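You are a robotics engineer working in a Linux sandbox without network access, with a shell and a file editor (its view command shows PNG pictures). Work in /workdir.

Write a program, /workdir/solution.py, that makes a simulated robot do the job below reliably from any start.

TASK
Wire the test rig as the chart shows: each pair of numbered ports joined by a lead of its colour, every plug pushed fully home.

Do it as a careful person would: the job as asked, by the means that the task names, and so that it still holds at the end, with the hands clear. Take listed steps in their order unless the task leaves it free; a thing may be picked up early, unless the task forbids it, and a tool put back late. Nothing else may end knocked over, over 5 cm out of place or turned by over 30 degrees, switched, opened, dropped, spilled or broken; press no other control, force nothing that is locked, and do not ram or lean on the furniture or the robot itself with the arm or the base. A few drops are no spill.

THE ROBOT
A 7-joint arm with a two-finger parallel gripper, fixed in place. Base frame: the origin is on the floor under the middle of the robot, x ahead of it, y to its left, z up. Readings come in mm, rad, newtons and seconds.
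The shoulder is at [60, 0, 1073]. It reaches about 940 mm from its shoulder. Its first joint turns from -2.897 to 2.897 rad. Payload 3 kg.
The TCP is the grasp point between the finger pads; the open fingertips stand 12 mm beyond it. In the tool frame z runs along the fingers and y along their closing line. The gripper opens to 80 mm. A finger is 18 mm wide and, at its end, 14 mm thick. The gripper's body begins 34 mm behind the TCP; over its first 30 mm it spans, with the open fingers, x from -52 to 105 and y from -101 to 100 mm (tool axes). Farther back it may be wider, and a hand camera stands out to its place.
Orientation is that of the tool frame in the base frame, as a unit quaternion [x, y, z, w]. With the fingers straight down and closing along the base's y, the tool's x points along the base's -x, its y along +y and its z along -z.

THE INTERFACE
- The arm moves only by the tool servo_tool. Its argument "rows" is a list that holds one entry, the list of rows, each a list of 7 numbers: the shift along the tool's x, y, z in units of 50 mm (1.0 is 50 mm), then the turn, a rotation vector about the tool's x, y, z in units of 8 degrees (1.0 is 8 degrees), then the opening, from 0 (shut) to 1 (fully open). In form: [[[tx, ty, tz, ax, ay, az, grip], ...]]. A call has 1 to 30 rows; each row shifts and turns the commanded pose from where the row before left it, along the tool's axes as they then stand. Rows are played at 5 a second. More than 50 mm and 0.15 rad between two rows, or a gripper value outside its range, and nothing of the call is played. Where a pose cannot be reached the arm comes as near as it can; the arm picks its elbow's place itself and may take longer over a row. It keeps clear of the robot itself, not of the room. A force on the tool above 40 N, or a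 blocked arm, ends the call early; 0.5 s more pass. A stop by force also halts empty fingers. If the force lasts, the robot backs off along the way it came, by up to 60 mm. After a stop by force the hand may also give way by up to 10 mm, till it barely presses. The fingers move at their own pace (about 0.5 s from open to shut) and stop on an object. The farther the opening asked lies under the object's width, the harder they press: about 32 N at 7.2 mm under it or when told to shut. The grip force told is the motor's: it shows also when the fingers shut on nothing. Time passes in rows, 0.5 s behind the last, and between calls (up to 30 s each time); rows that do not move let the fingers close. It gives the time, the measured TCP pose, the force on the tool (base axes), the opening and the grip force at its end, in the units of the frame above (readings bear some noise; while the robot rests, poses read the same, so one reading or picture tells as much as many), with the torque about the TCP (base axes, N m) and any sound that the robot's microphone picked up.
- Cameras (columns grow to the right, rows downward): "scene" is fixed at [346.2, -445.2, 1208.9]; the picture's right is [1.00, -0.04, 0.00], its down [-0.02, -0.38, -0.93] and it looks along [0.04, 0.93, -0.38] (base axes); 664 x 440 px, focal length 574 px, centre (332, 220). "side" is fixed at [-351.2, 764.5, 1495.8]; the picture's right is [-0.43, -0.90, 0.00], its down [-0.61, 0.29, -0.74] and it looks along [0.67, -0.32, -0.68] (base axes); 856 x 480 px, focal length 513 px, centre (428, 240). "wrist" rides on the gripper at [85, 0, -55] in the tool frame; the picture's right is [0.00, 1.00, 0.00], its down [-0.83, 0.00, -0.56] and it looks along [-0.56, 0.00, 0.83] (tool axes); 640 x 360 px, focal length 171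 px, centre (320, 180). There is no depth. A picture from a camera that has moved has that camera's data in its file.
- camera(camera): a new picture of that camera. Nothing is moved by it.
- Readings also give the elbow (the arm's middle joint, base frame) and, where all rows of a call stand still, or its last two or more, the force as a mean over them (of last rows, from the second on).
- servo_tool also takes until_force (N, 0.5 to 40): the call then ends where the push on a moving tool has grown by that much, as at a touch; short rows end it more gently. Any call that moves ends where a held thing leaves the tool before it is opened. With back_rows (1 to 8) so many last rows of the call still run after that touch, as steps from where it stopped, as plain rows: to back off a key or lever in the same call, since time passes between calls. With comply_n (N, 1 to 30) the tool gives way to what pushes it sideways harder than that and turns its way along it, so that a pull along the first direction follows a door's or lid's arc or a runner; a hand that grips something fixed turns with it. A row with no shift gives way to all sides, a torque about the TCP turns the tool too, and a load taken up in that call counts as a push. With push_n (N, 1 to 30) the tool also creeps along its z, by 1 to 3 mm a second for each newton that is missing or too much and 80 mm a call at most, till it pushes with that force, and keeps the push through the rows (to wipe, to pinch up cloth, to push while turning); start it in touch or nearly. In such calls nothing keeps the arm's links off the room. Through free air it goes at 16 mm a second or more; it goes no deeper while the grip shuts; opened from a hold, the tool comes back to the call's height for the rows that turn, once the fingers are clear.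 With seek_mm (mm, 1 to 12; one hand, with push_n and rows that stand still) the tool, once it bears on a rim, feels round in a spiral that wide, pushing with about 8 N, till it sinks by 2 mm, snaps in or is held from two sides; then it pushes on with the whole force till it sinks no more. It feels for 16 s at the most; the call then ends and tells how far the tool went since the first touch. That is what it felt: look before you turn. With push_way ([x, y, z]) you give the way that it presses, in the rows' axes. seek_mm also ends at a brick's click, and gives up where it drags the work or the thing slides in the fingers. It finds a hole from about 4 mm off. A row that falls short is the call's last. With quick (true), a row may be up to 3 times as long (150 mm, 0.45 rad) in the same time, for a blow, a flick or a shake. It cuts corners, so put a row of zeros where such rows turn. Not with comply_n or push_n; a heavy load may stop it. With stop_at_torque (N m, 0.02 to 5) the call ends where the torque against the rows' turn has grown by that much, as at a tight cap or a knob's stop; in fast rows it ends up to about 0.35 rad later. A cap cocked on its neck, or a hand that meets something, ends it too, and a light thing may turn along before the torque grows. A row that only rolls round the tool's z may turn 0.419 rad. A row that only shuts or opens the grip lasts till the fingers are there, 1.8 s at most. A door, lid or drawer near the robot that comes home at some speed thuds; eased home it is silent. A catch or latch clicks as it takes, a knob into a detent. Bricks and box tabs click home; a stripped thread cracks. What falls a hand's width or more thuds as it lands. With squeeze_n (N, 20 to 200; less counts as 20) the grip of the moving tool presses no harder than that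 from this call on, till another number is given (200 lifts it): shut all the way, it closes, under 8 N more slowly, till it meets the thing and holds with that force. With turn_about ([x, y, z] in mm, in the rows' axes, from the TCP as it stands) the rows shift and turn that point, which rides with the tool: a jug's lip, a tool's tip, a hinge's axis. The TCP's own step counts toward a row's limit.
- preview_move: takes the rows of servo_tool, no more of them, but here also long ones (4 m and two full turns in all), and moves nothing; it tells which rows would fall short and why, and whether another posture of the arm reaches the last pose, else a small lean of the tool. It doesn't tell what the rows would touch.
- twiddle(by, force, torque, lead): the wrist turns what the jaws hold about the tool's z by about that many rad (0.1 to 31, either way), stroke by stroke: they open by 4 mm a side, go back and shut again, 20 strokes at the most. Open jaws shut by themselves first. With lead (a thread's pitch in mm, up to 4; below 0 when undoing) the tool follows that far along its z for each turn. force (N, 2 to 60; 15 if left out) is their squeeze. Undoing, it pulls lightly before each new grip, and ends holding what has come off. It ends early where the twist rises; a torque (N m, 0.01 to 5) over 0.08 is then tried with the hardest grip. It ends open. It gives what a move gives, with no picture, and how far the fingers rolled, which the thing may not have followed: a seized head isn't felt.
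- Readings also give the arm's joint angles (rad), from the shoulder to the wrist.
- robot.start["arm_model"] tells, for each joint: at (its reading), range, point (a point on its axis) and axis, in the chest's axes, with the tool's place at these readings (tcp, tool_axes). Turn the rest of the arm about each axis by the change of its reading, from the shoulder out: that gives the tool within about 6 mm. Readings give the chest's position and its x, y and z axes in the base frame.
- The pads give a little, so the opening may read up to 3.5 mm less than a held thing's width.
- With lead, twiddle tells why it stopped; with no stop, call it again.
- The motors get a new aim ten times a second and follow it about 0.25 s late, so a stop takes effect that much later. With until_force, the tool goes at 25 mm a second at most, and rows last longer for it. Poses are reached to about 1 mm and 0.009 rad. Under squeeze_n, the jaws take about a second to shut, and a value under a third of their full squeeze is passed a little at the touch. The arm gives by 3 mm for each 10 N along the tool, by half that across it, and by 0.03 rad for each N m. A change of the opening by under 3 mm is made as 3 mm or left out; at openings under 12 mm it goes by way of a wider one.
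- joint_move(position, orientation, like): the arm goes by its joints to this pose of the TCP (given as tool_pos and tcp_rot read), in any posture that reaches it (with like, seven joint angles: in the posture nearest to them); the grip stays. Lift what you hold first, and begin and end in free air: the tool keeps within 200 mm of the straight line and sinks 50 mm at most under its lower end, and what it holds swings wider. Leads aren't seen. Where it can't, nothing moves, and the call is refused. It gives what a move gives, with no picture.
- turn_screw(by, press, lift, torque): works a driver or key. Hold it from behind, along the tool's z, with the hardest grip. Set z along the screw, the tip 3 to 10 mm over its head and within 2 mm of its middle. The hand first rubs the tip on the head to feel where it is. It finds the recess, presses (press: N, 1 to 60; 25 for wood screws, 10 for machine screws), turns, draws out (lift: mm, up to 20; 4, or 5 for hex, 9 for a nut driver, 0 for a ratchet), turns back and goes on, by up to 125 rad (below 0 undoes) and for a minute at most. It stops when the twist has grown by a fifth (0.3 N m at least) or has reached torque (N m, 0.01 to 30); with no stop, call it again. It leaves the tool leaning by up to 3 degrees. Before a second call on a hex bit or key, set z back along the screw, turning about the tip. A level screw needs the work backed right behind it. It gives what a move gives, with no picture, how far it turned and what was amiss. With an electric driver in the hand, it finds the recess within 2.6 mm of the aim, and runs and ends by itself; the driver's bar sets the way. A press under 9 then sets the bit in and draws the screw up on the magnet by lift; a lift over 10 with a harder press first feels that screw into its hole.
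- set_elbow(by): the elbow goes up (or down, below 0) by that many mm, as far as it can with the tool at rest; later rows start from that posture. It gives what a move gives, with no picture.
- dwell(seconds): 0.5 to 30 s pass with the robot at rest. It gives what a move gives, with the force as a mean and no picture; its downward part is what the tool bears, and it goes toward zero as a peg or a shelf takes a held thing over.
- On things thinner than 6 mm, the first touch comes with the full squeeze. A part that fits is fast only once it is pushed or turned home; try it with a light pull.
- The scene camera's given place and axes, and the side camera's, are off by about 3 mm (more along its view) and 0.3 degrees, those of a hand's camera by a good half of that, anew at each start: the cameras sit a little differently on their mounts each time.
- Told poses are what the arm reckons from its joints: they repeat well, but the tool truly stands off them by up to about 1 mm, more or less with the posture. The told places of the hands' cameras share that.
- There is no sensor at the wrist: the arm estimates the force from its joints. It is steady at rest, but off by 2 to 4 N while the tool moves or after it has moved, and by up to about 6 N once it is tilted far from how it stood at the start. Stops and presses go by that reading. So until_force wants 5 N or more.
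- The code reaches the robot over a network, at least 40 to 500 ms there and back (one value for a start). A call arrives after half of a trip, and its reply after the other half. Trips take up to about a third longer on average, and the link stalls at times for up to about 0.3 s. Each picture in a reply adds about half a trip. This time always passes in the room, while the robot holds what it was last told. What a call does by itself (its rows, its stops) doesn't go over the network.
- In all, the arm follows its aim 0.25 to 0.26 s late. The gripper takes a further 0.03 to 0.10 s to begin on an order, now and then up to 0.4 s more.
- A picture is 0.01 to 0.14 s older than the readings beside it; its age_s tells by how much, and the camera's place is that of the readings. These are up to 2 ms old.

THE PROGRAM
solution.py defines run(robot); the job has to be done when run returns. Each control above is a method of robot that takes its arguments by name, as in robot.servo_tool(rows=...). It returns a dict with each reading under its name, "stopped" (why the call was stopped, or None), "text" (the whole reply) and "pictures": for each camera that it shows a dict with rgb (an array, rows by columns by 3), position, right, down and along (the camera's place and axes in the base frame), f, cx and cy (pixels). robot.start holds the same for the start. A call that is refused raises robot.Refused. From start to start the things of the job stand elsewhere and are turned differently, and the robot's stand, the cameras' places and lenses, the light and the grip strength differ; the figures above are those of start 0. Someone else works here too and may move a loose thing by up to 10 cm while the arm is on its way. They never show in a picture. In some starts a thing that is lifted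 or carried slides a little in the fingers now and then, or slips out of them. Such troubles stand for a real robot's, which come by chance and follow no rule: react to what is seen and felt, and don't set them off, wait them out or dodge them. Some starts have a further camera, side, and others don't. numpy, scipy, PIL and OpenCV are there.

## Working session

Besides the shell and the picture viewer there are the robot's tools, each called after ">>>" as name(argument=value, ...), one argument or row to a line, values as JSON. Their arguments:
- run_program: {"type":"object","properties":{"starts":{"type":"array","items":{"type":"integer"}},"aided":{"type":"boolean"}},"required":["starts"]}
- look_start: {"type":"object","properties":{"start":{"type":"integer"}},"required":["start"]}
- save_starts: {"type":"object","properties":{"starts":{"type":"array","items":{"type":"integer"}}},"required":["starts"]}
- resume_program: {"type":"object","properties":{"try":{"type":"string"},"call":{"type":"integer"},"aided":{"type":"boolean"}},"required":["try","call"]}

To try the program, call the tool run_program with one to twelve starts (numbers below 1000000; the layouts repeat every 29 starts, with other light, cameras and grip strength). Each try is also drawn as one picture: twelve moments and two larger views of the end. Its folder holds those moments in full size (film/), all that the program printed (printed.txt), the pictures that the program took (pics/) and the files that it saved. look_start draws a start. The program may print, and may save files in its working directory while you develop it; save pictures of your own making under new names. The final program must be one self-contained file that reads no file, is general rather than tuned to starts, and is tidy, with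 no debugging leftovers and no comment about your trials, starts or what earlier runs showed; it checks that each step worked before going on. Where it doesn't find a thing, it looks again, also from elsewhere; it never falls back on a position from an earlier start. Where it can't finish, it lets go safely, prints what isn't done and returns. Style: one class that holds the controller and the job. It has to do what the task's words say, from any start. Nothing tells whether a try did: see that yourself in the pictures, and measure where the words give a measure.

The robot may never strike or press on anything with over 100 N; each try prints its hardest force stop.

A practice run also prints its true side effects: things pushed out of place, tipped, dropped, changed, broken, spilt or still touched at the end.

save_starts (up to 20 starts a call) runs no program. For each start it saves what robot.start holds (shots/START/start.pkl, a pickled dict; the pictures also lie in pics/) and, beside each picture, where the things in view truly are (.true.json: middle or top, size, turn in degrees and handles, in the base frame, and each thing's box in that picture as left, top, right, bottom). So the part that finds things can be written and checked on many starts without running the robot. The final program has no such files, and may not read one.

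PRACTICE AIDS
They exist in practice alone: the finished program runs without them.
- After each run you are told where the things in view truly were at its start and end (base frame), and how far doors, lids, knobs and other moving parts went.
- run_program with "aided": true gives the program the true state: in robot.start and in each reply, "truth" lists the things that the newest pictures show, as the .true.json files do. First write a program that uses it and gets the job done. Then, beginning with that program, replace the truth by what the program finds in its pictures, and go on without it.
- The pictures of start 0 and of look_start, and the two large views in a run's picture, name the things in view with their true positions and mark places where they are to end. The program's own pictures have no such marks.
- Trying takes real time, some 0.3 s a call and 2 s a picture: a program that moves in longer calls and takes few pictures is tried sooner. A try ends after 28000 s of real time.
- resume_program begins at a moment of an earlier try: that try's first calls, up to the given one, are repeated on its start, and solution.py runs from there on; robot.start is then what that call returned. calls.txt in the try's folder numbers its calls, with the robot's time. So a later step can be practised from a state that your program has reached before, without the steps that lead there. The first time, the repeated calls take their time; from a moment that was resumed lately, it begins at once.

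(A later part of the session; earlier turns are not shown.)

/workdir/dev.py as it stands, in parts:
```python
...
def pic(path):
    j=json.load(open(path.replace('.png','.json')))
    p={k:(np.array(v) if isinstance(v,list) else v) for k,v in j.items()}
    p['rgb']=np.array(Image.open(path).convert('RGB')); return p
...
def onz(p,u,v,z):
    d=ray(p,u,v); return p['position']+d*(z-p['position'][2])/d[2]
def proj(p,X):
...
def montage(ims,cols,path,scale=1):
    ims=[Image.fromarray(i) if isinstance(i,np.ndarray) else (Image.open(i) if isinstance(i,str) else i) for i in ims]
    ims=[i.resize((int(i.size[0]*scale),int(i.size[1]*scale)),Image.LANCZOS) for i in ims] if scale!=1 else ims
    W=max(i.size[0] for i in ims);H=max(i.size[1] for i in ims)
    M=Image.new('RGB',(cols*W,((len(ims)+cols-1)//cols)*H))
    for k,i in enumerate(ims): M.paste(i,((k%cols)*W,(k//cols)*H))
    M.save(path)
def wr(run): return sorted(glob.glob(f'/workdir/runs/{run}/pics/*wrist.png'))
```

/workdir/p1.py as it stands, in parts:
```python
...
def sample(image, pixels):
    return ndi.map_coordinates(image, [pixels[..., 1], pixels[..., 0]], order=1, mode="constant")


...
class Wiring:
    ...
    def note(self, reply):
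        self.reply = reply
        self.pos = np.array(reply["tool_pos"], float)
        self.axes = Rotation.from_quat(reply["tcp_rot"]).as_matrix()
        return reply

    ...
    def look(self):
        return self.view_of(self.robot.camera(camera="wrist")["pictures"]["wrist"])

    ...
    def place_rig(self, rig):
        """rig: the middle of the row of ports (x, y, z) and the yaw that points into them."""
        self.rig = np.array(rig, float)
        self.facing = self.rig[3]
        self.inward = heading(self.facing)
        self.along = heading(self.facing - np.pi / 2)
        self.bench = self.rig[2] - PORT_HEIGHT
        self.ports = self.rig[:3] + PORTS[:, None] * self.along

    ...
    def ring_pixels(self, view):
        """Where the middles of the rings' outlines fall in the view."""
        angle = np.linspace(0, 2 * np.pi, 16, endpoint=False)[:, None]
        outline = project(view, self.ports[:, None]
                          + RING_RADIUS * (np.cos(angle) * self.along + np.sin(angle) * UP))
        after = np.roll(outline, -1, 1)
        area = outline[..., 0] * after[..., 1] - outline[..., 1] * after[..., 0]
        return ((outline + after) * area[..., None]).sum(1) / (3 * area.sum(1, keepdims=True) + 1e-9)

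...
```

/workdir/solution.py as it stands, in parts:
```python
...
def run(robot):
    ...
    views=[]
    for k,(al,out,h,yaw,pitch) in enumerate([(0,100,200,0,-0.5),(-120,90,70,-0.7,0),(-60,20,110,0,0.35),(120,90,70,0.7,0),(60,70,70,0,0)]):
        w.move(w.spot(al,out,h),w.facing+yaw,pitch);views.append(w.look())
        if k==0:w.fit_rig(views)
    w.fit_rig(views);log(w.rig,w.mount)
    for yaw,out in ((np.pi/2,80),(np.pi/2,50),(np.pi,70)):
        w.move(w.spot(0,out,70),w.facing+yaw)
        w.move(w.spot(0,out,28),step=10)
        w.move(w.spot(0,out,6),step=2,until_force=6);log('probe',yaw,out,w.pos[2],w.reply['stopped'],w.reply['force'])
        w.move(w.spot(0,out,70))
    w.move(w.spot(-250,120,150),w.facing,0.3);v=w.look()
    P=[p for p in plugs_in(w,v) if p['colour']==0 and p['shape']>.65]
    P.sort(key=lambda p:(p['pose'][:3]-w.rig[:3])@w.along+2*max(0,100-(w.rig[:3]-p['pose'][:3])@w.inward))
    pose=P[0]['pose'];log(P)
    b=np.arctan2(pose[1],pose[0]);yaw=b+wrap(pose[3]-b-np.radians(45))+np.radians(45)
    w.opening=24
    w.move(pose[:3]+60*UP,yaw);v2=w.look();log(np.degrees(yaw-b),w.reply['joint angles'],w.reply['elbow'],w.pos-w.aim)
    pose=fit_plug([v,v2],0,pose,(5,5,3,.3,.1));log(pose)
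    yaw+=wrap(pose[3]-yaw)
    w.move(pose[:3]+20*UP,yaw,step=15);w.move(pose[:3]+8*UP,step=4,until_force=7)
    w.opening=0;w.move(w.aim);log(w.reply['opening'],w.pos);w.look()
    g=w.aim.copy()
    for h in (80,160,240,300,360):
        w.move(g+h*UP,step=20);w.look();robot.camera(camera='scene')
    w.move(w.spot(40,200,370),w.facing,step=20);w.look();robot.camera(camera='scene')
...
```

View /workdir/v/a.png

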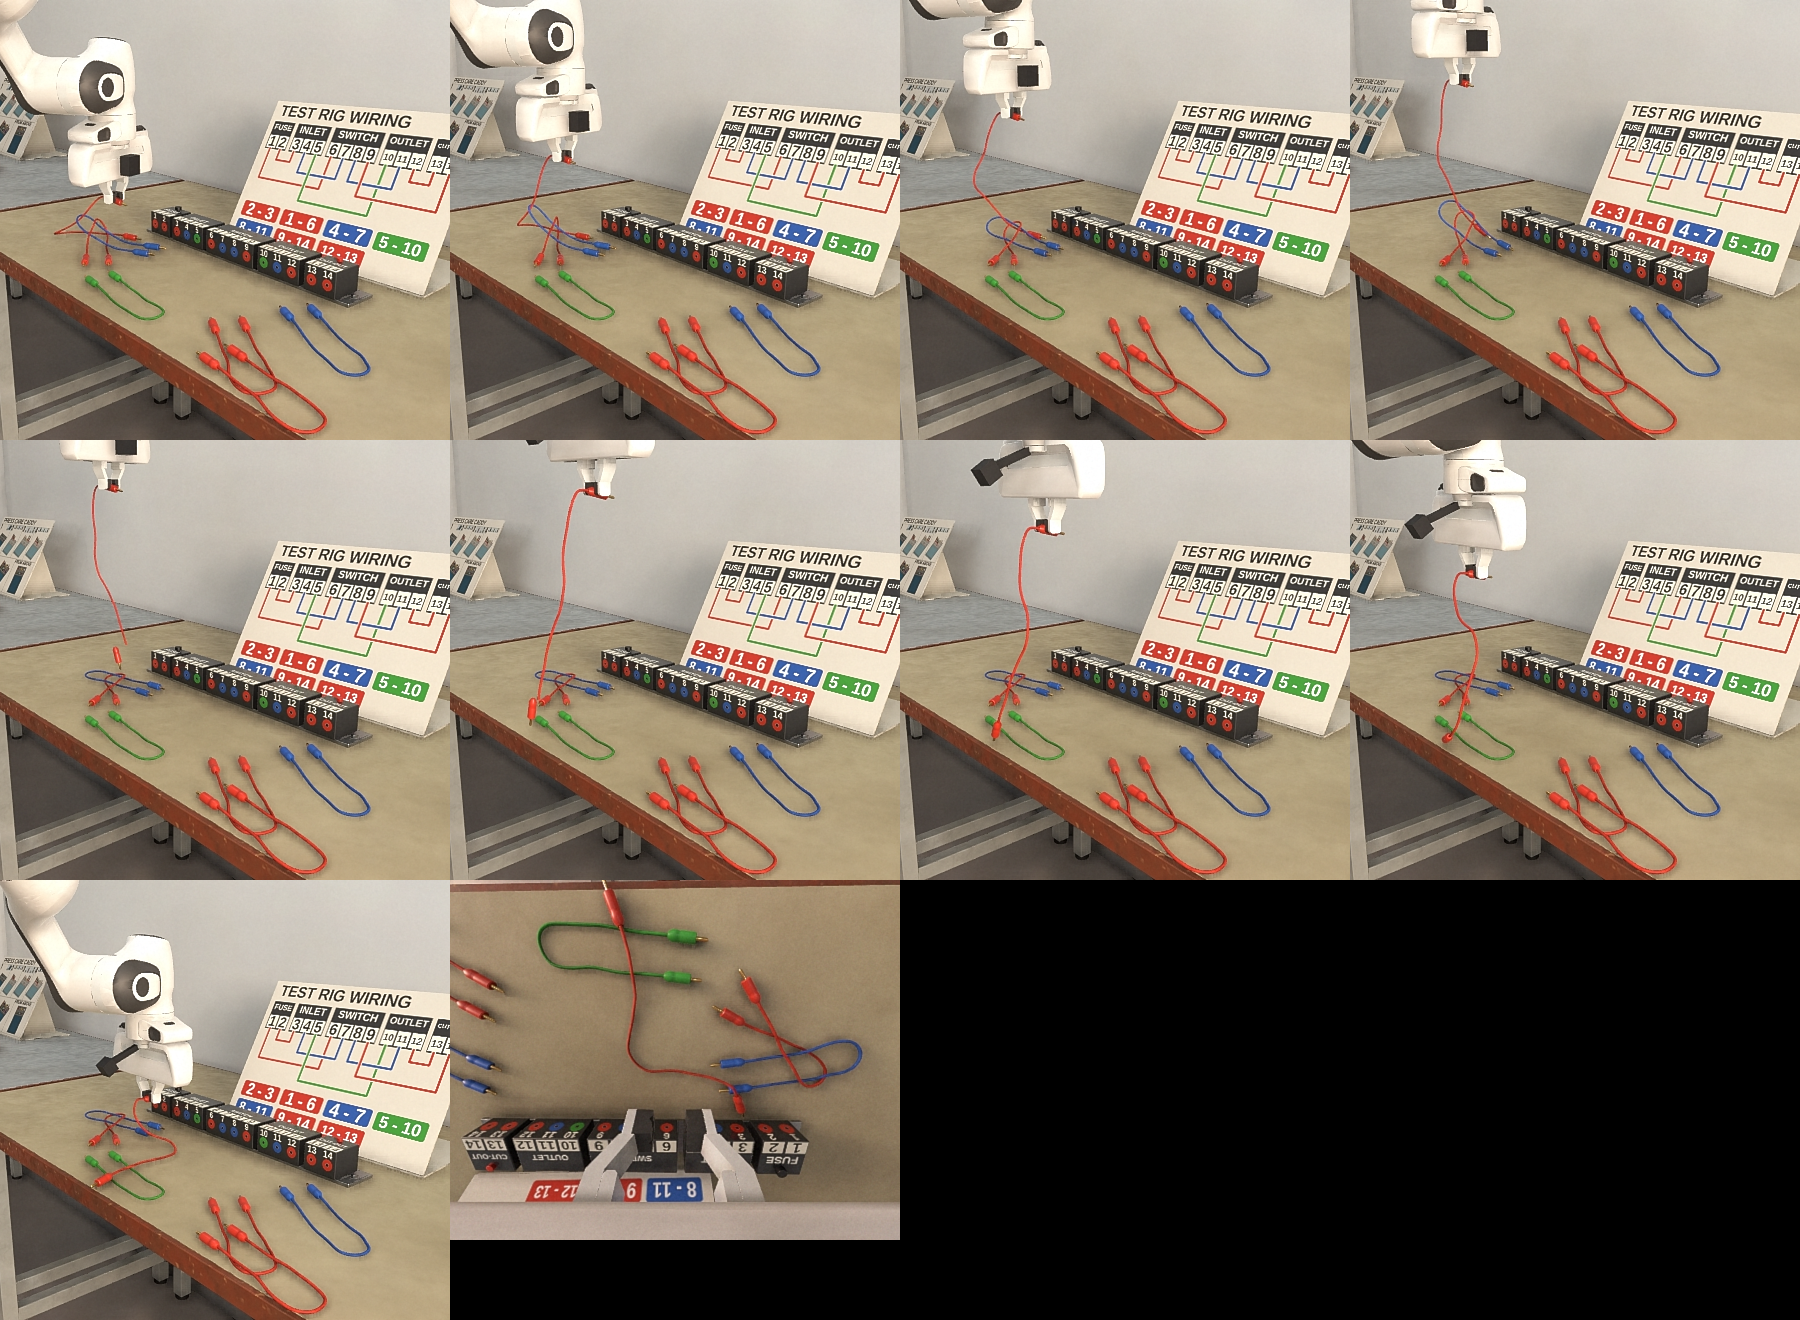

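```bash
cd /workdir; python3 -c "
from dev import *
L=[]
for s in (2,19):
  f=sorted(glob.glob(f'runs/006_start{s}/pics/*scene.png'))[1:];L+=[Image.open(x).crop((60,60,460,440)) for x in f[:6]+f[-1:]]+[Image.open(wr(f'006_start{s}')[-1]).crop((200,0,600,360))]
montage(L,4,'v/a.png')
montage([Image.open(x).crop((290,205,350,295)) for s in (6,2,19) for x in wr(f'006_start{s}')[-5:-1]],6,'v/b.png',4)
"
```

```text
(no output)
```

View /workdir/v/a.png

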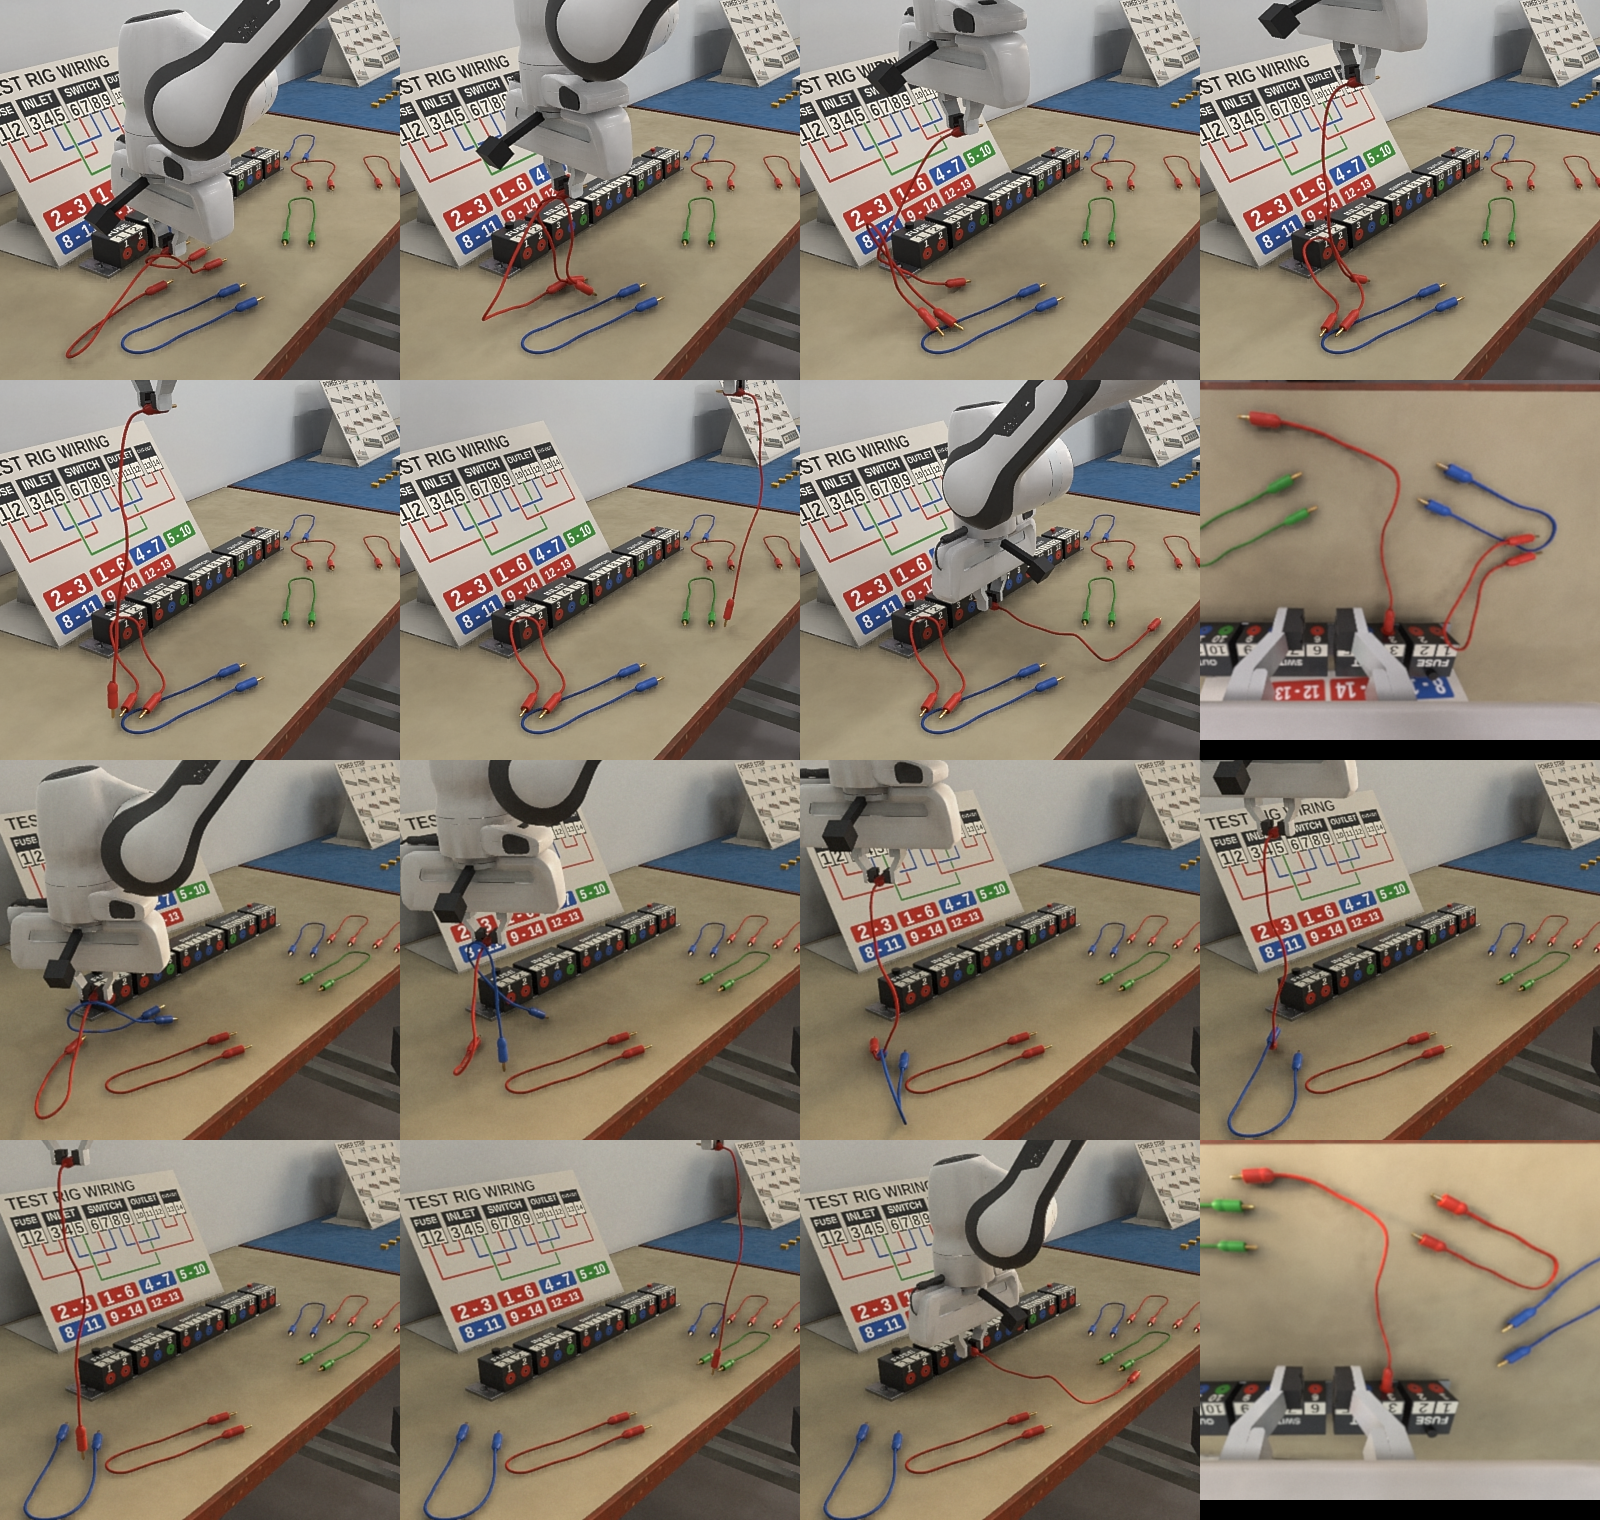

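View /workdir/v/b.png

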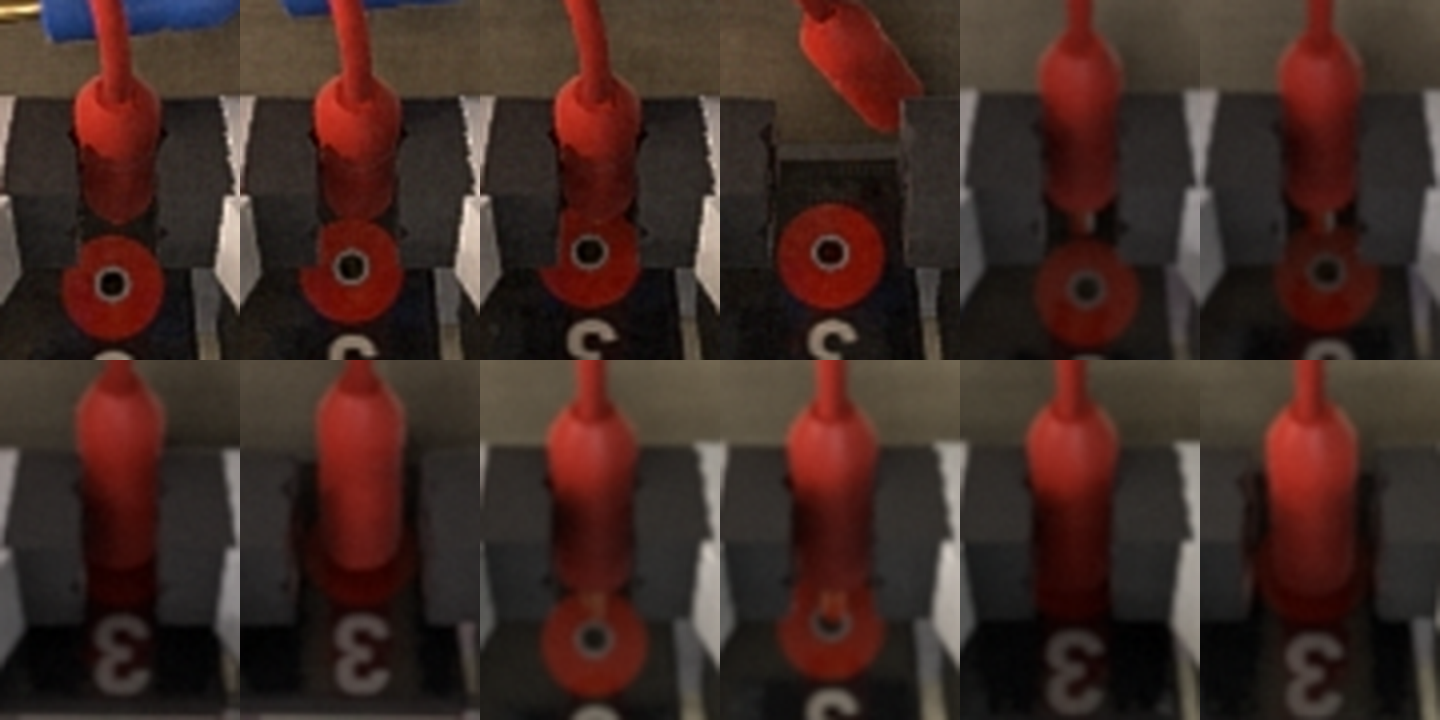

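```bash
cd /workdir; cat > main.py <<'E'
"""Wire the test rig: read the chart, then plug a lead into each pair of ports.

A lead is taken by one plug, lifted clear of the others and laid down on the way to its
first port, so that its other plug comes to lie on a free part of the bench. That plug is
told from the rest by following the cord, and goes into the second port. Lengths are in mm,
angles in rad. "along" and "out" are places by the rig: along its face and out in front of it.
"""
import cv2
import numpy as np
from scipy import ndimage as ndi
from scipy.optimize import least_squares
from scipy.spatial.transform import Rotation
LOG = None  #dbg
def log(*a):  #dbg
    if LOG: print(*[np.round(x, 2).tolist() if isinstance(x, (np.ndarray, float, np.floating)) else x for x in a], file=LOG, flush=True)  #dbg

COLOURS = ("red", "green", "blue")
UP = np.array([0.0, 0.0, 1.0])
FINGERS_DOWN = np.diag([-1.0, 1.0, -1.0])

# The rig: port centres along its face, from its middle, port 1 first.
PORTS = np.cumsum([0, 30, 40, 30, 30, 40, 30, 30, 30, 40, 30, 30, 40, 30.0]) - 215
PORT_HEIGHT, RING_RADIUS = 26.0, 9.0
USUAL_BENCH_Z = 740.0

# A plug, along its axis from the middle of its body, and the cord between two plugs.
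TAIL, FRONT, TIP, PLUG_RADIUS = -16.0, 16.0, 30.0, 6.0
SKIN = np.array([(x, r * np.cos(a), r * np.sin(a))
                 for x, r in ((FRONT, 5.2), (15, 6), (-11, 6), (TAIL, 3))
                 for a in np.linspace(0, 2 * np.pi, 24, endpoint=False)])
CORD = 305.0

# The hand: a held plug's depth under the TCP, and heights of the TCP above the bench.
GRIP_DEPTH, CLEAR_HEIGHT, HANG_HEIGHT = 8.5, 74.0, 375.0

# The map of the bench has 1 mm cells; this is the (along, out) of its first cell.
MAP_CORNER, MAP_SIZE = np.array([-600, -160]), (1200, 620)


# -------------------------------------------------------------------- geometry

def heading(yaw):
    return np.array([np.cos(yaw), np.sin(yaw), 0.0])


def wrap(angle):
    return (angle + np.pi) % (2 * np.pi) - np.pi


def hand_axes(angles):
    """Forward, left and up of the hand at (yaw, pitch, roll). The camera looks forward and down."""
    return Rotation.from_euler("ZYX", angles).as_matrix()


def plug_axes(pose):
    """A plug's pose is the middle of its body (x, y, z), the yaw of its pin and the pin's rise."""
    level, c, s = heading(pose[3]), np.cos(pose[4]), np.sin(pose[4])
    return np.column_stack([c * level + s * UP, heading(pose[3] + np.pi / 2), c * UP - s * level])


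def on_plug(pose, local):
    return pose[:3] + np.asarray(local, float) @ plug_axes(pose).T


def on_axis(pose, x):
    return pose[:3] + np.asarray(x, float)[..., None] * plug_axes(pose)[:, 0]


def axis_gap(a, b):
    x = np.linspace(-11, 11, 7)
    return np.linalg.norm(on_axis(a, x)[:, None, :2] - on_axis(b, x)[:, :2], axis=-1).min()


def grid(*ranges):
    return np.stack(np.meshgrid(*ranges, indexing="ij"), -1).reshape(-1, len(ranges)).astype(float)


def project(view, points):
    """Pixels (column, row) of points; pixel centres lie at whole numbers."""
    local = (np.asarray(points, float) - view["origin"]) @ view["axes"]
    return local[..., :2] / np.maximum(local[..., 2:], 1.0) * view["f"] + view["centre"]


def on_level(view, pixels, z):
    """Where the lines of sight of pixels meet the height z."""
    flat = (np.asarray(pixels, float) - view["centre"]) / view["f"]
    way = np.concatenate([flat, np.ones_like(flat[..., :1])], -1) @ view["axes"].T
    return view["origin"] + way * (z - view["origin"][2]) / np.minimum(way[..., 2:], -1e-3)


def pixels_per_mm(view, points):
    return view["f"] / np.maximum((points - view["origin"]) @ view["axes"][:, 2], 20.0)


def sample(image, pixels):
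    return ndi.map_coordinates(image, [pixels[..., 1], pixels[..., 0]], order=1, mode="constant")


# -------------------------------------------------------------------- pictures

def colour_maps(rgb):
    """Per colour: its excess over the others, that excess against brightness, and a soft mask."""
    r, g, b = np.moveaxis(rgb.astype(np.float32), -1, 0)
    chroma = np.stack([r - np.maximum(g, b), g - np.maximum(r, b), b - np.maximum(r, g)])
    purity = chroma / (rgb.max(-1) + np.float32(12))
    mask = np.clip((purity - np.float32([0.33, 0.17, 0.15])[:, None, None]) / 0.16 + 0.5, 0, 1)
    return dict(rgb=rgb, chroma=chroma, purity=purity, mask=mask,
                covered=np.maximum(mask, 0.7 * mask.max(0)),
                brass=np.minimum(r, g) - b + 0.5 * np.minimum(r - g, 0))


def find_rings(view):
    """Round coloured patches on a dark ground: rows of (column, row, colour)."""
    light = view["rgb"].max(-1).astype(float)
    dark = 0.62 * np.percentile(light, 60)
    found = []
    for colour in range(len(COLOURS)):
        coloured = (view["purity"][colour] > 0.2) & (view["chroma"][colour] > 14)
        labels, _ = ndi.label(ndi.binary_fill_holes(coloured))
        for index, box in enumerate(ndi.find_objects(labels), 1):
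            top, left = max(box[0].start - 3, 0), max(box[1].start - 3, 0)
            window = np.s_[top:box[0].stop + 3, left:box[1].stop + 3]
            patch = labels[window] == index
            if not 8 <= patch.sum() <= 1500:
                continue
            rows, cols = np.nonzero(patch)
            spread = np.linalg.eigvalsh(np.cov(cols, rows, bias=True) + np.eye(2) / 12)
            roundness = len(rows) / (4 * np.pi * np.sqrt(spread.prod()))
            rim = ndi.binary_dilation(patch, iterations=3) & ~ndi.binary_dilation(patch)
            if roundness > 0.9 and spread[1] < 16 * spread[0] and np.median(light[window][rim]) < dark:
                found.append((left + cols.mean(), top + rows.mean(), colour))
    return np.array(found).reshape(-1, 3)


def chart_wires(view, least):
    """The chart's wires, which are level bars with a leg at each end: (left, right, colour).

    The hand camera sees the chart upside down, so legs run down and port 1 is on the right."""
    light = ndi.gaussian_filter(view["rgb"].min(-1).astype(float), 0.6)
    wires = []
    for colour, chroma in enumerate(view["chroma"]):
        chroma = np.maximum(chroma - np.maximum(ndi.median_filter(chroma, 15), 0), 0) * view["free"]
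        line = chroma > least
        ridge = ndi.uniform_filter1d(chroma - ndi.grey_opening(chroma, (7, 1)), 3, axis=1) > least
        bars = ndi.binary_closing(ndi.binary_opening(ridge, np.ones((1, 4))), np.ones((1, 8)))
        labels, _ = ndi.label(bars, np.ones((3, 3)))
        for index, box in enumerate(ndi.find_objects(labels), 1):
            rows, cols = np.nonzero(labels[box] == index)
            if np.ptp(cols) < 4 or not 12 < box[0].start < light.shape[0] - 20:
                continue
            course = np.polyfit(cols + box[1].start, rows + box[0].start, 1)
            span = np.arange(box[1].start, box[1].stop)
            beside = [sample(light, np.column_stack([span, np.polyval(course, span) + d])) for d in (-4, 0, 4)]
            paper = np.percentile(light[box[0].start - 12:box[0].stop + 12, box[1]], 85)
            if abs(course[0]) > 0.2 or min(np.median(beside[0]), np.median(beside[2])) < 0.8 * paper:
                continue
            ends = []
            for near in (span[0] + np.arange(-5, 3), span[-1] + np.arange(-2, 6)):
                below = np.polyval(course, near) + np.arange(3, 8)[:, None]
                leg = sample(chroma * line, np.stack(np.broadcast_arrays(near, below), -1)).mean(0)
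                if leg.max() > 0.7 * least:
                    ends.append(np.average(near, weights=leg ** 2))
            if len(ends) == 2 and ends[1] - ends[0] > 6:
                wires.append((*ends, colour))
    return wires


def outline(view, pose, count=40):
    """A plug body's silhouette but for the cord's end: points on the plug, pixels and normals."""
    pixels = project(view, on_plug(pose, SKIN))
    hull = cv2.convexHull(pixels.astype(np.float32), returnPoints=False).ravel()
    hull = np.r_[hull, hull[0]]
    sides = np.diff(pixels[hull], axis=0)
    lengths = np.hypot(*sides.T) + 1e-9
    run = np.r_[0, np.cumsum(lengths)]
    at = (np.arange(count) + 0.5) / count * run[-1]
    side = np.searchsorted(run, at) - 1
    part = ((at - run[side]) / lengths[side])[:, None]
    local = SKIN[hull[side]] * (1 - part) + SKIN[hull[side + 1]] * part
    points = pixels[hull[side]] + part * sides[side]
    normals = sides[side, ::-1] * [1, -1] / lengths[side, None]
    normals *= np.sign(((points - points.mean(0)) * normals).sum())
    keep = (local[:, 0] > TAIL + 1) | (np.abs(local[:, 1]) > 3.5)
    return local[keep], points[keep], normals[keep]


def shape_score(view, colour, pose, shifts=np.zeros((1, 2))):
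    """How well a plug at this pose, shifted by so many pixels, explains the picture (1 at best)."""
    def mean(image, pixels):
        return sample(image, pixels + shifts[:, None]).mean(1)

    own, covered = view["mask"][colour], view["covered"][colour]
    _, points, normals = outline(view, pose)
    margin = max(1.3 * pixels_per_mm(view, pose[:3]), 1.0) * normals
    core = project(view, on_axis(pose, np.linspace(-12, 10, 8)))
    cord = project(view, on_axis(pose, [TAIL - 2, TAIL - 5]))
    pin = project(view, on_axis(pose, [TIP - 7, TIP - 4, TIP - 1]))
    return (1 - 1.5 * (1 - mean(covered, np.r_[points - margin, core])) - 0.7 * mean(own, points + margin)
            - 0.15 * (1 - mean(covered, cord) + mean(own, pin)) - np.maximum(0.6 - mean(own, core), 0))


def pin_score(view, pose):
    """How much more like brass the pin's place looks than the ground beside it (0 to 0.2)."""
    across = np.cross(plug_axes(pose)[:, 0], pose[:3] - view["origin"])
    across /= np.linalg.norm(across) + 1e-9
    points = on_axis(pose, np.linspace(TIP - 8, TIP - 1.5, 6)) + np.array([-5, -1, 0, 1, 5])[:, None, None] * across
    lines = sample(view["brass"], project(view, points))
    return np.clip(np.median(lines[1:4].max(0) - np.maximum(lines[0], lines[4])), 0, 20) / 100


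def body_edges(view, colour, pose, reach, wanted):
    """Where the colour ends near a plug's silhouette: points on the plug, normals, pixels found."""
    local, points, normals = outline(view, pose, 70)
    steps = np.arange(-reach - 1.5, reach + 1.51, 0.25)
    lines = points[:, None] + steps[:, None] * normals[:, None]
    chroma, own = sample(view["chroma"][colour], lines), sample(view["mask"][colour], lines)
    fall = ndi.gaussian_filter1d(chroma[:, 4:-8] - chroma[:, 8:-4], 1.5, axis=1)
    fall *= np.clip(own[:, :-12] - own[:, 12:], 0, 0.5) * np.exp(-0.3 * (steps[6:-6] / reach) ** 2)
    peak = fall.argmax(1)
    good = (fall.max(1) > 1.5) & (peak > 0) & (peak < fall.shape[1] - 1) & wanted(local)
    return local[good], normals[good], (points + steps[6:-6][peak, None] * normals)[good]


def fit_plug(views, colour, pose, doubt, wanted=lambda local: True):
    """Fit a plug's silhouette in the views; doubt tells how loosely each number of pose holds."""
    start = pose = np.array(pose, float)
    doubt = np.array(doubt, float)
    for reach in (3.0, 2.0, 1.5):
        found = [body_edges(view, colour, pose, max(1.5, reach * pixels_per_mm(view, pose[:3])), wanted)
                 for view in views]

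        def misfit(x):
            return np.concatenate([((project(view, on_plug(x, local)) - pixels) * normals).sum(1) / 0.8
                                   for view, (local, normals, pixels) in zip(views, found)])

        for _ in range(4):
            errors = misfit(pose)
            slope = np.column_stack([(misfit(pose + 1e-4 * unit) - errors) / 1e-4 for unit in np.eye(5)])
            weight = 1 / np.sqrt(1 + (errors / 0.7) ** 2)
            pose = pose - np.linalg.lstsq(np.vstack([slope * weight[:, None], np.diag(1 / doubt)]),
                                          np.r_[errors * weight, (pose - start) / doubt], rcond=None)[0]
    return pose


def best_plugs(plugs):
    """Of the sightings that overlap, the best one each."""
    kept = []
    for plug in sorted(plugs, key=lambda plug: -plug["rank"]):
        if all(other["colour"] != plug["colour"] or axis_gap(other["pose"], plug["pose"]) > 8 for other in kept):
            kept.append(plug)
    return kept


def cell(places):
    """Index into a map of the bench for (along, out) places."""
    index = np.clip(np.rint(places - MAP_CORNER).astype(int), 0, np.array(MAP_SIZE) - 1)
    return index[..., 0], index[..., 1]


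def follow_cord(bench, colour, start, way, ends):
    """Follow a cord on the map from start. Gives (cost, path) to each end (place, way in).

    Smooth paths are grown step by step; those that leave the colour, bend hard or don't have
    a cord's length cost more."""
    own = ndi.gaussian_filter(bench["mask"][colour], 1.0)
    crossed = ndi.gaussian_filter(np.delete(bench["mask"], colour, 0).max(0), 1.0)
    toll = np.minimum(np.clip(1 - own / 0.65, 0, 1), 1 - 0.75 * crossed)
    toll[~bench["seen"]] = 0.4
    step, turns = 4.0, np.radians(np.arange(-30, 31, 6))
    across = np.array([-np.sin(way), np.cos(way)])
    seeds = grid(np.arange(-4, 5), np.radians(np.arange(-24, 25, 8)))
    place, way, cost = start + seeds[:, :1] * across, way + seeds[:, 1], 0.05 * np.abs(seeds[:, 0])
    history, results = [(place, None)], [(np.inf, 0, 0)] * len(ends)
    for count in range(1, int(1.2 * CORD / step)):
        parent = np.repeat(np.arange(len(way)), len(turns))
        turn = np.tile(turns, len(way))
        way = way[parent] + turn
        place = place[parent] + step * np.column_stack([np.cos(way), np.sin(way)])
        cost = cost[parent] + toll[cell(place)] + 1.5 * turn ** 2
        order = np.argsort(cost)[:12000]
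        key = np.rint(place[order] / 1.5) @ [1e5, 1e2] + np.rint(way[order] % (2 * np.pi) / 0.15)
        order = order[np.sort(np.unique(key, return_index=True)[1])[:3000]]
        place, way, cost = place[order], way[order], cost[order]
        history.append((place, parent[order]))
        for index, (end, way_in) in enumerate(ends):
            total = (cost + ((place - end) ** 2).sum(1) / 25 + 2 * wrap(way - way_in) ** 2
                     + ((count * step - CORD) / 22) ** 2)
            results[index] = min(results[index], (total.min(), count, total.argmin()))
    traced = []
    for total, count, index in results:
        path = []
        for place, parent in history[count:0:-1]:
            path.append(place[index])
            index = parent[index]
        traced.append((total, np.array(path[::-1])))
    return traced


class Wiring:
    """The controller and the job."""

    def __init__(self, robot):
        self.robot = robot
        self.note(robot.start)
        self.aim, self.angles = self.position.copy(), np.zeros(3)
        self.believe(1.0)
        self.opening = 80.0
        self.mount = np.zeros(6)
        self.pairs = []
        self.plugged = set()
        self.entry_errors = []
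        self.mishaps = []
        self.looks = 0  #dbg

    # ----------------------------------------------------------------- the arm

    def note(self, reply):
        self.reply = reply
        self.position = np.array(reply["tool_pos"], float)
        self.hand = Rotation.from_quat(reply["tcp_rot"]).as_matrix() @ FINGERS_DOWN

    def believe(self, share):
        """Draw the pose that the arm is thought to aim at toward the measured one."""
        self.aim = self.aim + share * (self.position - self.aim)
        self.angles = self.angles + share * wrap(Rotation.from_matrix(self.hand).as_euler("ZYX") - self.angles)

    def follow(self, poses, step=40.0, **options):
        """Go through poses (position, angles); False if the arm was stopped on the way."""
        path, last = [], np.r_[self.aim, self.angles]
        for position, angles in poses:
            goal = np.r_[position, angles]
            count = max(np.linalg.norm(goal[:3] - last[:3]) / step, np.abs(goal[3:] - last[3:]).sum() / 0.135, 1)
            path += list(np.linspace(last, goal, int(np.ceil(count)) + 1)[1:])
            last = goal
        for first in range(0, len(path), 30):
            rows = []
            for pose in path[first:first + 30]:
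                before, after = (hand_axes(angles) @ FINGERS_DOWN for angles in (self.angles, pose[3:]))
                turn = Rotation.from_matrix(before.T @ after).as_rotvec(degrees=True)
                rows.append([*((pose[:3] - self.aim) @ before / 50), *(turn / 8), self.opening / 80])
                self.aim, self.angles = pose[:3], pose[3:]
            self.note(self.robot.servo_tool(rows=[np.array(rows).tolist()], **options))
            if self.reply["stopped"]:
                if "until_force" not in options and "push_n" not in options: log("STOP", self.reply["t"], self.reply["stopped"], self.position - self.aim, self.reply["joint angles"])  #dbg
                self.believe(1.0)
                return False
        if np.linalg.norm(self.position - self.aim) > 3 and not options: log("OFF", self.reply["t"], self.position - self.aim, self.reply["joint angles"])  #dbg
        if "until_force" not in options:
            self.believe(0.4)
        return True

    def move(self, position, yaw=None, pitch=0.0, roll=0.0, **options):
        return self.follow([(position, (self.angles[0] if yaw is None else yaw, pitch, roll))], **options)

    def shift(self, by, **options):
        return self.follow([(self.aim + by, self.angles)], **options)

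    def grip(self, opening):
        self.opening = opening
        self.shift(0.0)

    def rise(self, height=CLEAR_HEIGHT):
        lack = self.bench + height - self.aim[2]
        return lack < 3 or self.shift(lack * UP, step=20)

    def holds_plug(self):
        return 9.3 < self.reply["opening"] < 12.4

    def reachable_yaw(self, pose):
        """The plug's yaw, counted so that the last joint gets there within its range."""
        middle = np.arctan2(pose[1], pose[0]) + np.radians(45)
        return middle + wrap(pose[3] - middle)

    def raise_elbow(self):
        """Long moves swing the elbow sideways, which costs the wrist its range."""
        if abs(self.reply["joint angles"][2]) > 0.4:
            before = self.reply["joint angles"]  #dbg
            self.note(self.robot.set_elbow(by=150))
            log("elbow", before, self.reply["joint angles"], self.position - self.aim)  #dbg
            self.believe(0.5)

    # -------------------------------------------------------------- the camera

    def view_of(self, picture):
        told = (np.array(picture["position"], float),
                np.column_stack([picture["right"], picture["down"], picture["along"]]))
        return self.corrected(dict(colour_maps(picture["rgb"]), told=told, f=picture["f"],
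                                   centre=np.array([picture["cx"], picture["cy"]]) - 0.5), self.mount)

    def corrected(self, view, mount):
        """The view with the camera's mounting error (a shift and a turn in its axes) taken out."""
        origin, axes = view["told"]
        return dict(view, origin=origin + axes @ mount[:3],
                    axes=axes @ Rotation.from_rotvec(mount[3:]).as_matrix())

    def look(self):
        """A picture of the hand camera; "free" marks what the hand itself doesn't hide."""
        view = self.view_of(self.robot.camera(camera="wrist")["pictures"]["wrist"])
        self.looks += 1  #dbg
        half = self.reply["opening"] / 2
        finger = np.r_[grid([-11, 11], [half - 1, half + 16], [-14]), grid([-12, 12], [half - 1, half + 27], [17, 36])]
        free = np.ones(view["rgb"].shape[:2], np.uint8)
        for part in (finger, finger * [1, -1, 1], grid([-25, 25], [-110, 110], [33, 45])):
            corners = project(view, self.position + part @ self.hand.T)
            cv2.fillConvexPoly(free, cv2.convexHull(np.rint(corners).astype(np.int32)), 0)
        return dict(view, free=free.astype(np.float32))

    def look_down(self, along, out, height, pitch):
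        """A picture with the camera itself at this place, facing the rig."""
        angles = (self.facing, pitch, 0.0)
        self.rise()
        self.follow([(self.spot(along, out, height) - hand_axes(angles) @ [-85, 0, 55], angles)])
        return self.look()

    # ----------------------------------------------------------------- the rig

    def place_rig(self, rig):
        """rig: the middle of the row of ports (x, y, z) and the yaw that points into them."""
        self.rig = np.array(rig, float)
        self.facing = self.rig[3]
        self.inward, self.along = heading(self.facing), heading(self.facing - np.pi / 2)
        self.bench = self.rig[2] - PORT_HEIGHT
        self.ports = self.rig[:3] + PORTS[:, None] * self.along

    def spot(self, along, out, height):
        along, out, height = (np.asarray(x, float)[..., None] for x in (along, out, height))
        return self.rig[:3] + along * self.along - out * self.inward + (height - PORT_HEIGHT) * UP

    def place(self, points):
        """(along, out) of points."""
        return (points - self.rig[:3]) @ np.column_stack([self.along, -self.inward])

    def map_way(self, yaw):
        """A yaw as an angle on the map of the bench."""
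        return self.facing - np.pi / 2 - yaw

    def home_pose(self, port):
        return np.r_[self.ports[port] - FRONT * self.inward, self.facing, 0.0]

    def match_ports(self, view):
        """The rig's pose from a view in which the spacing of its ports is recognised, or None."""
        level = USUAL_BENCH_Z + PORT_HEIGHT
        points = on_level(view, find_rings(view)[:, :2], level)[:, :2] @ [1, 1j]
        points = points[np.abs(points) < 1100]
        eye = view["origin"][:2] @ [1, 1j]
        first, second = np.nonzero(PORTS[None] - PORTS[:, None] > 200)
        best, best_score = None, 9.5
        for a in points:
            for b in points:
                unit = (b - a) / (PORTS[second] - PORTS[first])
                fits = np.abs(np.abs(unit) - 1) < 0.25
                if ((b - a) * np.conj(a - eye)).imag >= 0 or not fits.any():
                    continue
                unit, middle = unit[fits], (a - unit * PORTS[first])[fits]
                miss = np.abs((middle[:, None] + unit[:, None] * PORTS)[..., None] - points).min(-1)
                score = np.maximum(1 - (miss / 6) ** 2, 0).sum(1)
                if score.max() > best_score:
                    best_score, best = score.max(), (middle[score.argmax()], unit[score.argmax()])
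        if best is None:
            return None
        seen = np.array([best[0].real, best[0].imag, level])
        return np.r_[view["origin"] + (seen - view["origin"]) / abs(best[1]), np.angle(best[1] * 1j)]

    def ring_pixels(self, view):
        """Where the middles of the rings' outlines fall in the view."""
        angle = np.linspace(0, 2 * np.pi, 16, endpoint=False)[:, None]
        rim = project(view, self.ports[:, None] + RING_RADIUS * (np.cos(angle) * self.along + np.sin(angle) * UP))
        after = np.roll(rim, -1, 1)
        area = rim[..., 0] * after[..., 1] - rim[..., 1] * after[..., 0]
        return ((rim + after) * area[..., None]).sum(1) / (3 * area.sum(1, keepdims=True) + 1e-9)

    def fit_rig(self, views):
        """Fit the rig's pose and the camera's mounting together, and note the ports' colours."""
        rings = [find_rings(view) for view in views]
        for reach in (9.0, 4.0, 2.0):
            matches = []
            for view, found in zip(views, rings):
                view = self.corrected(view, self.mount)
                miss = np.linalg.norm(self.ring_pixels(view)[:, None] - found[:, :2], axis=-1)
                seen = np.nonzero(miss.min(1, initial=99) < reach * pixels_per_mm(view, self.ports))[0]
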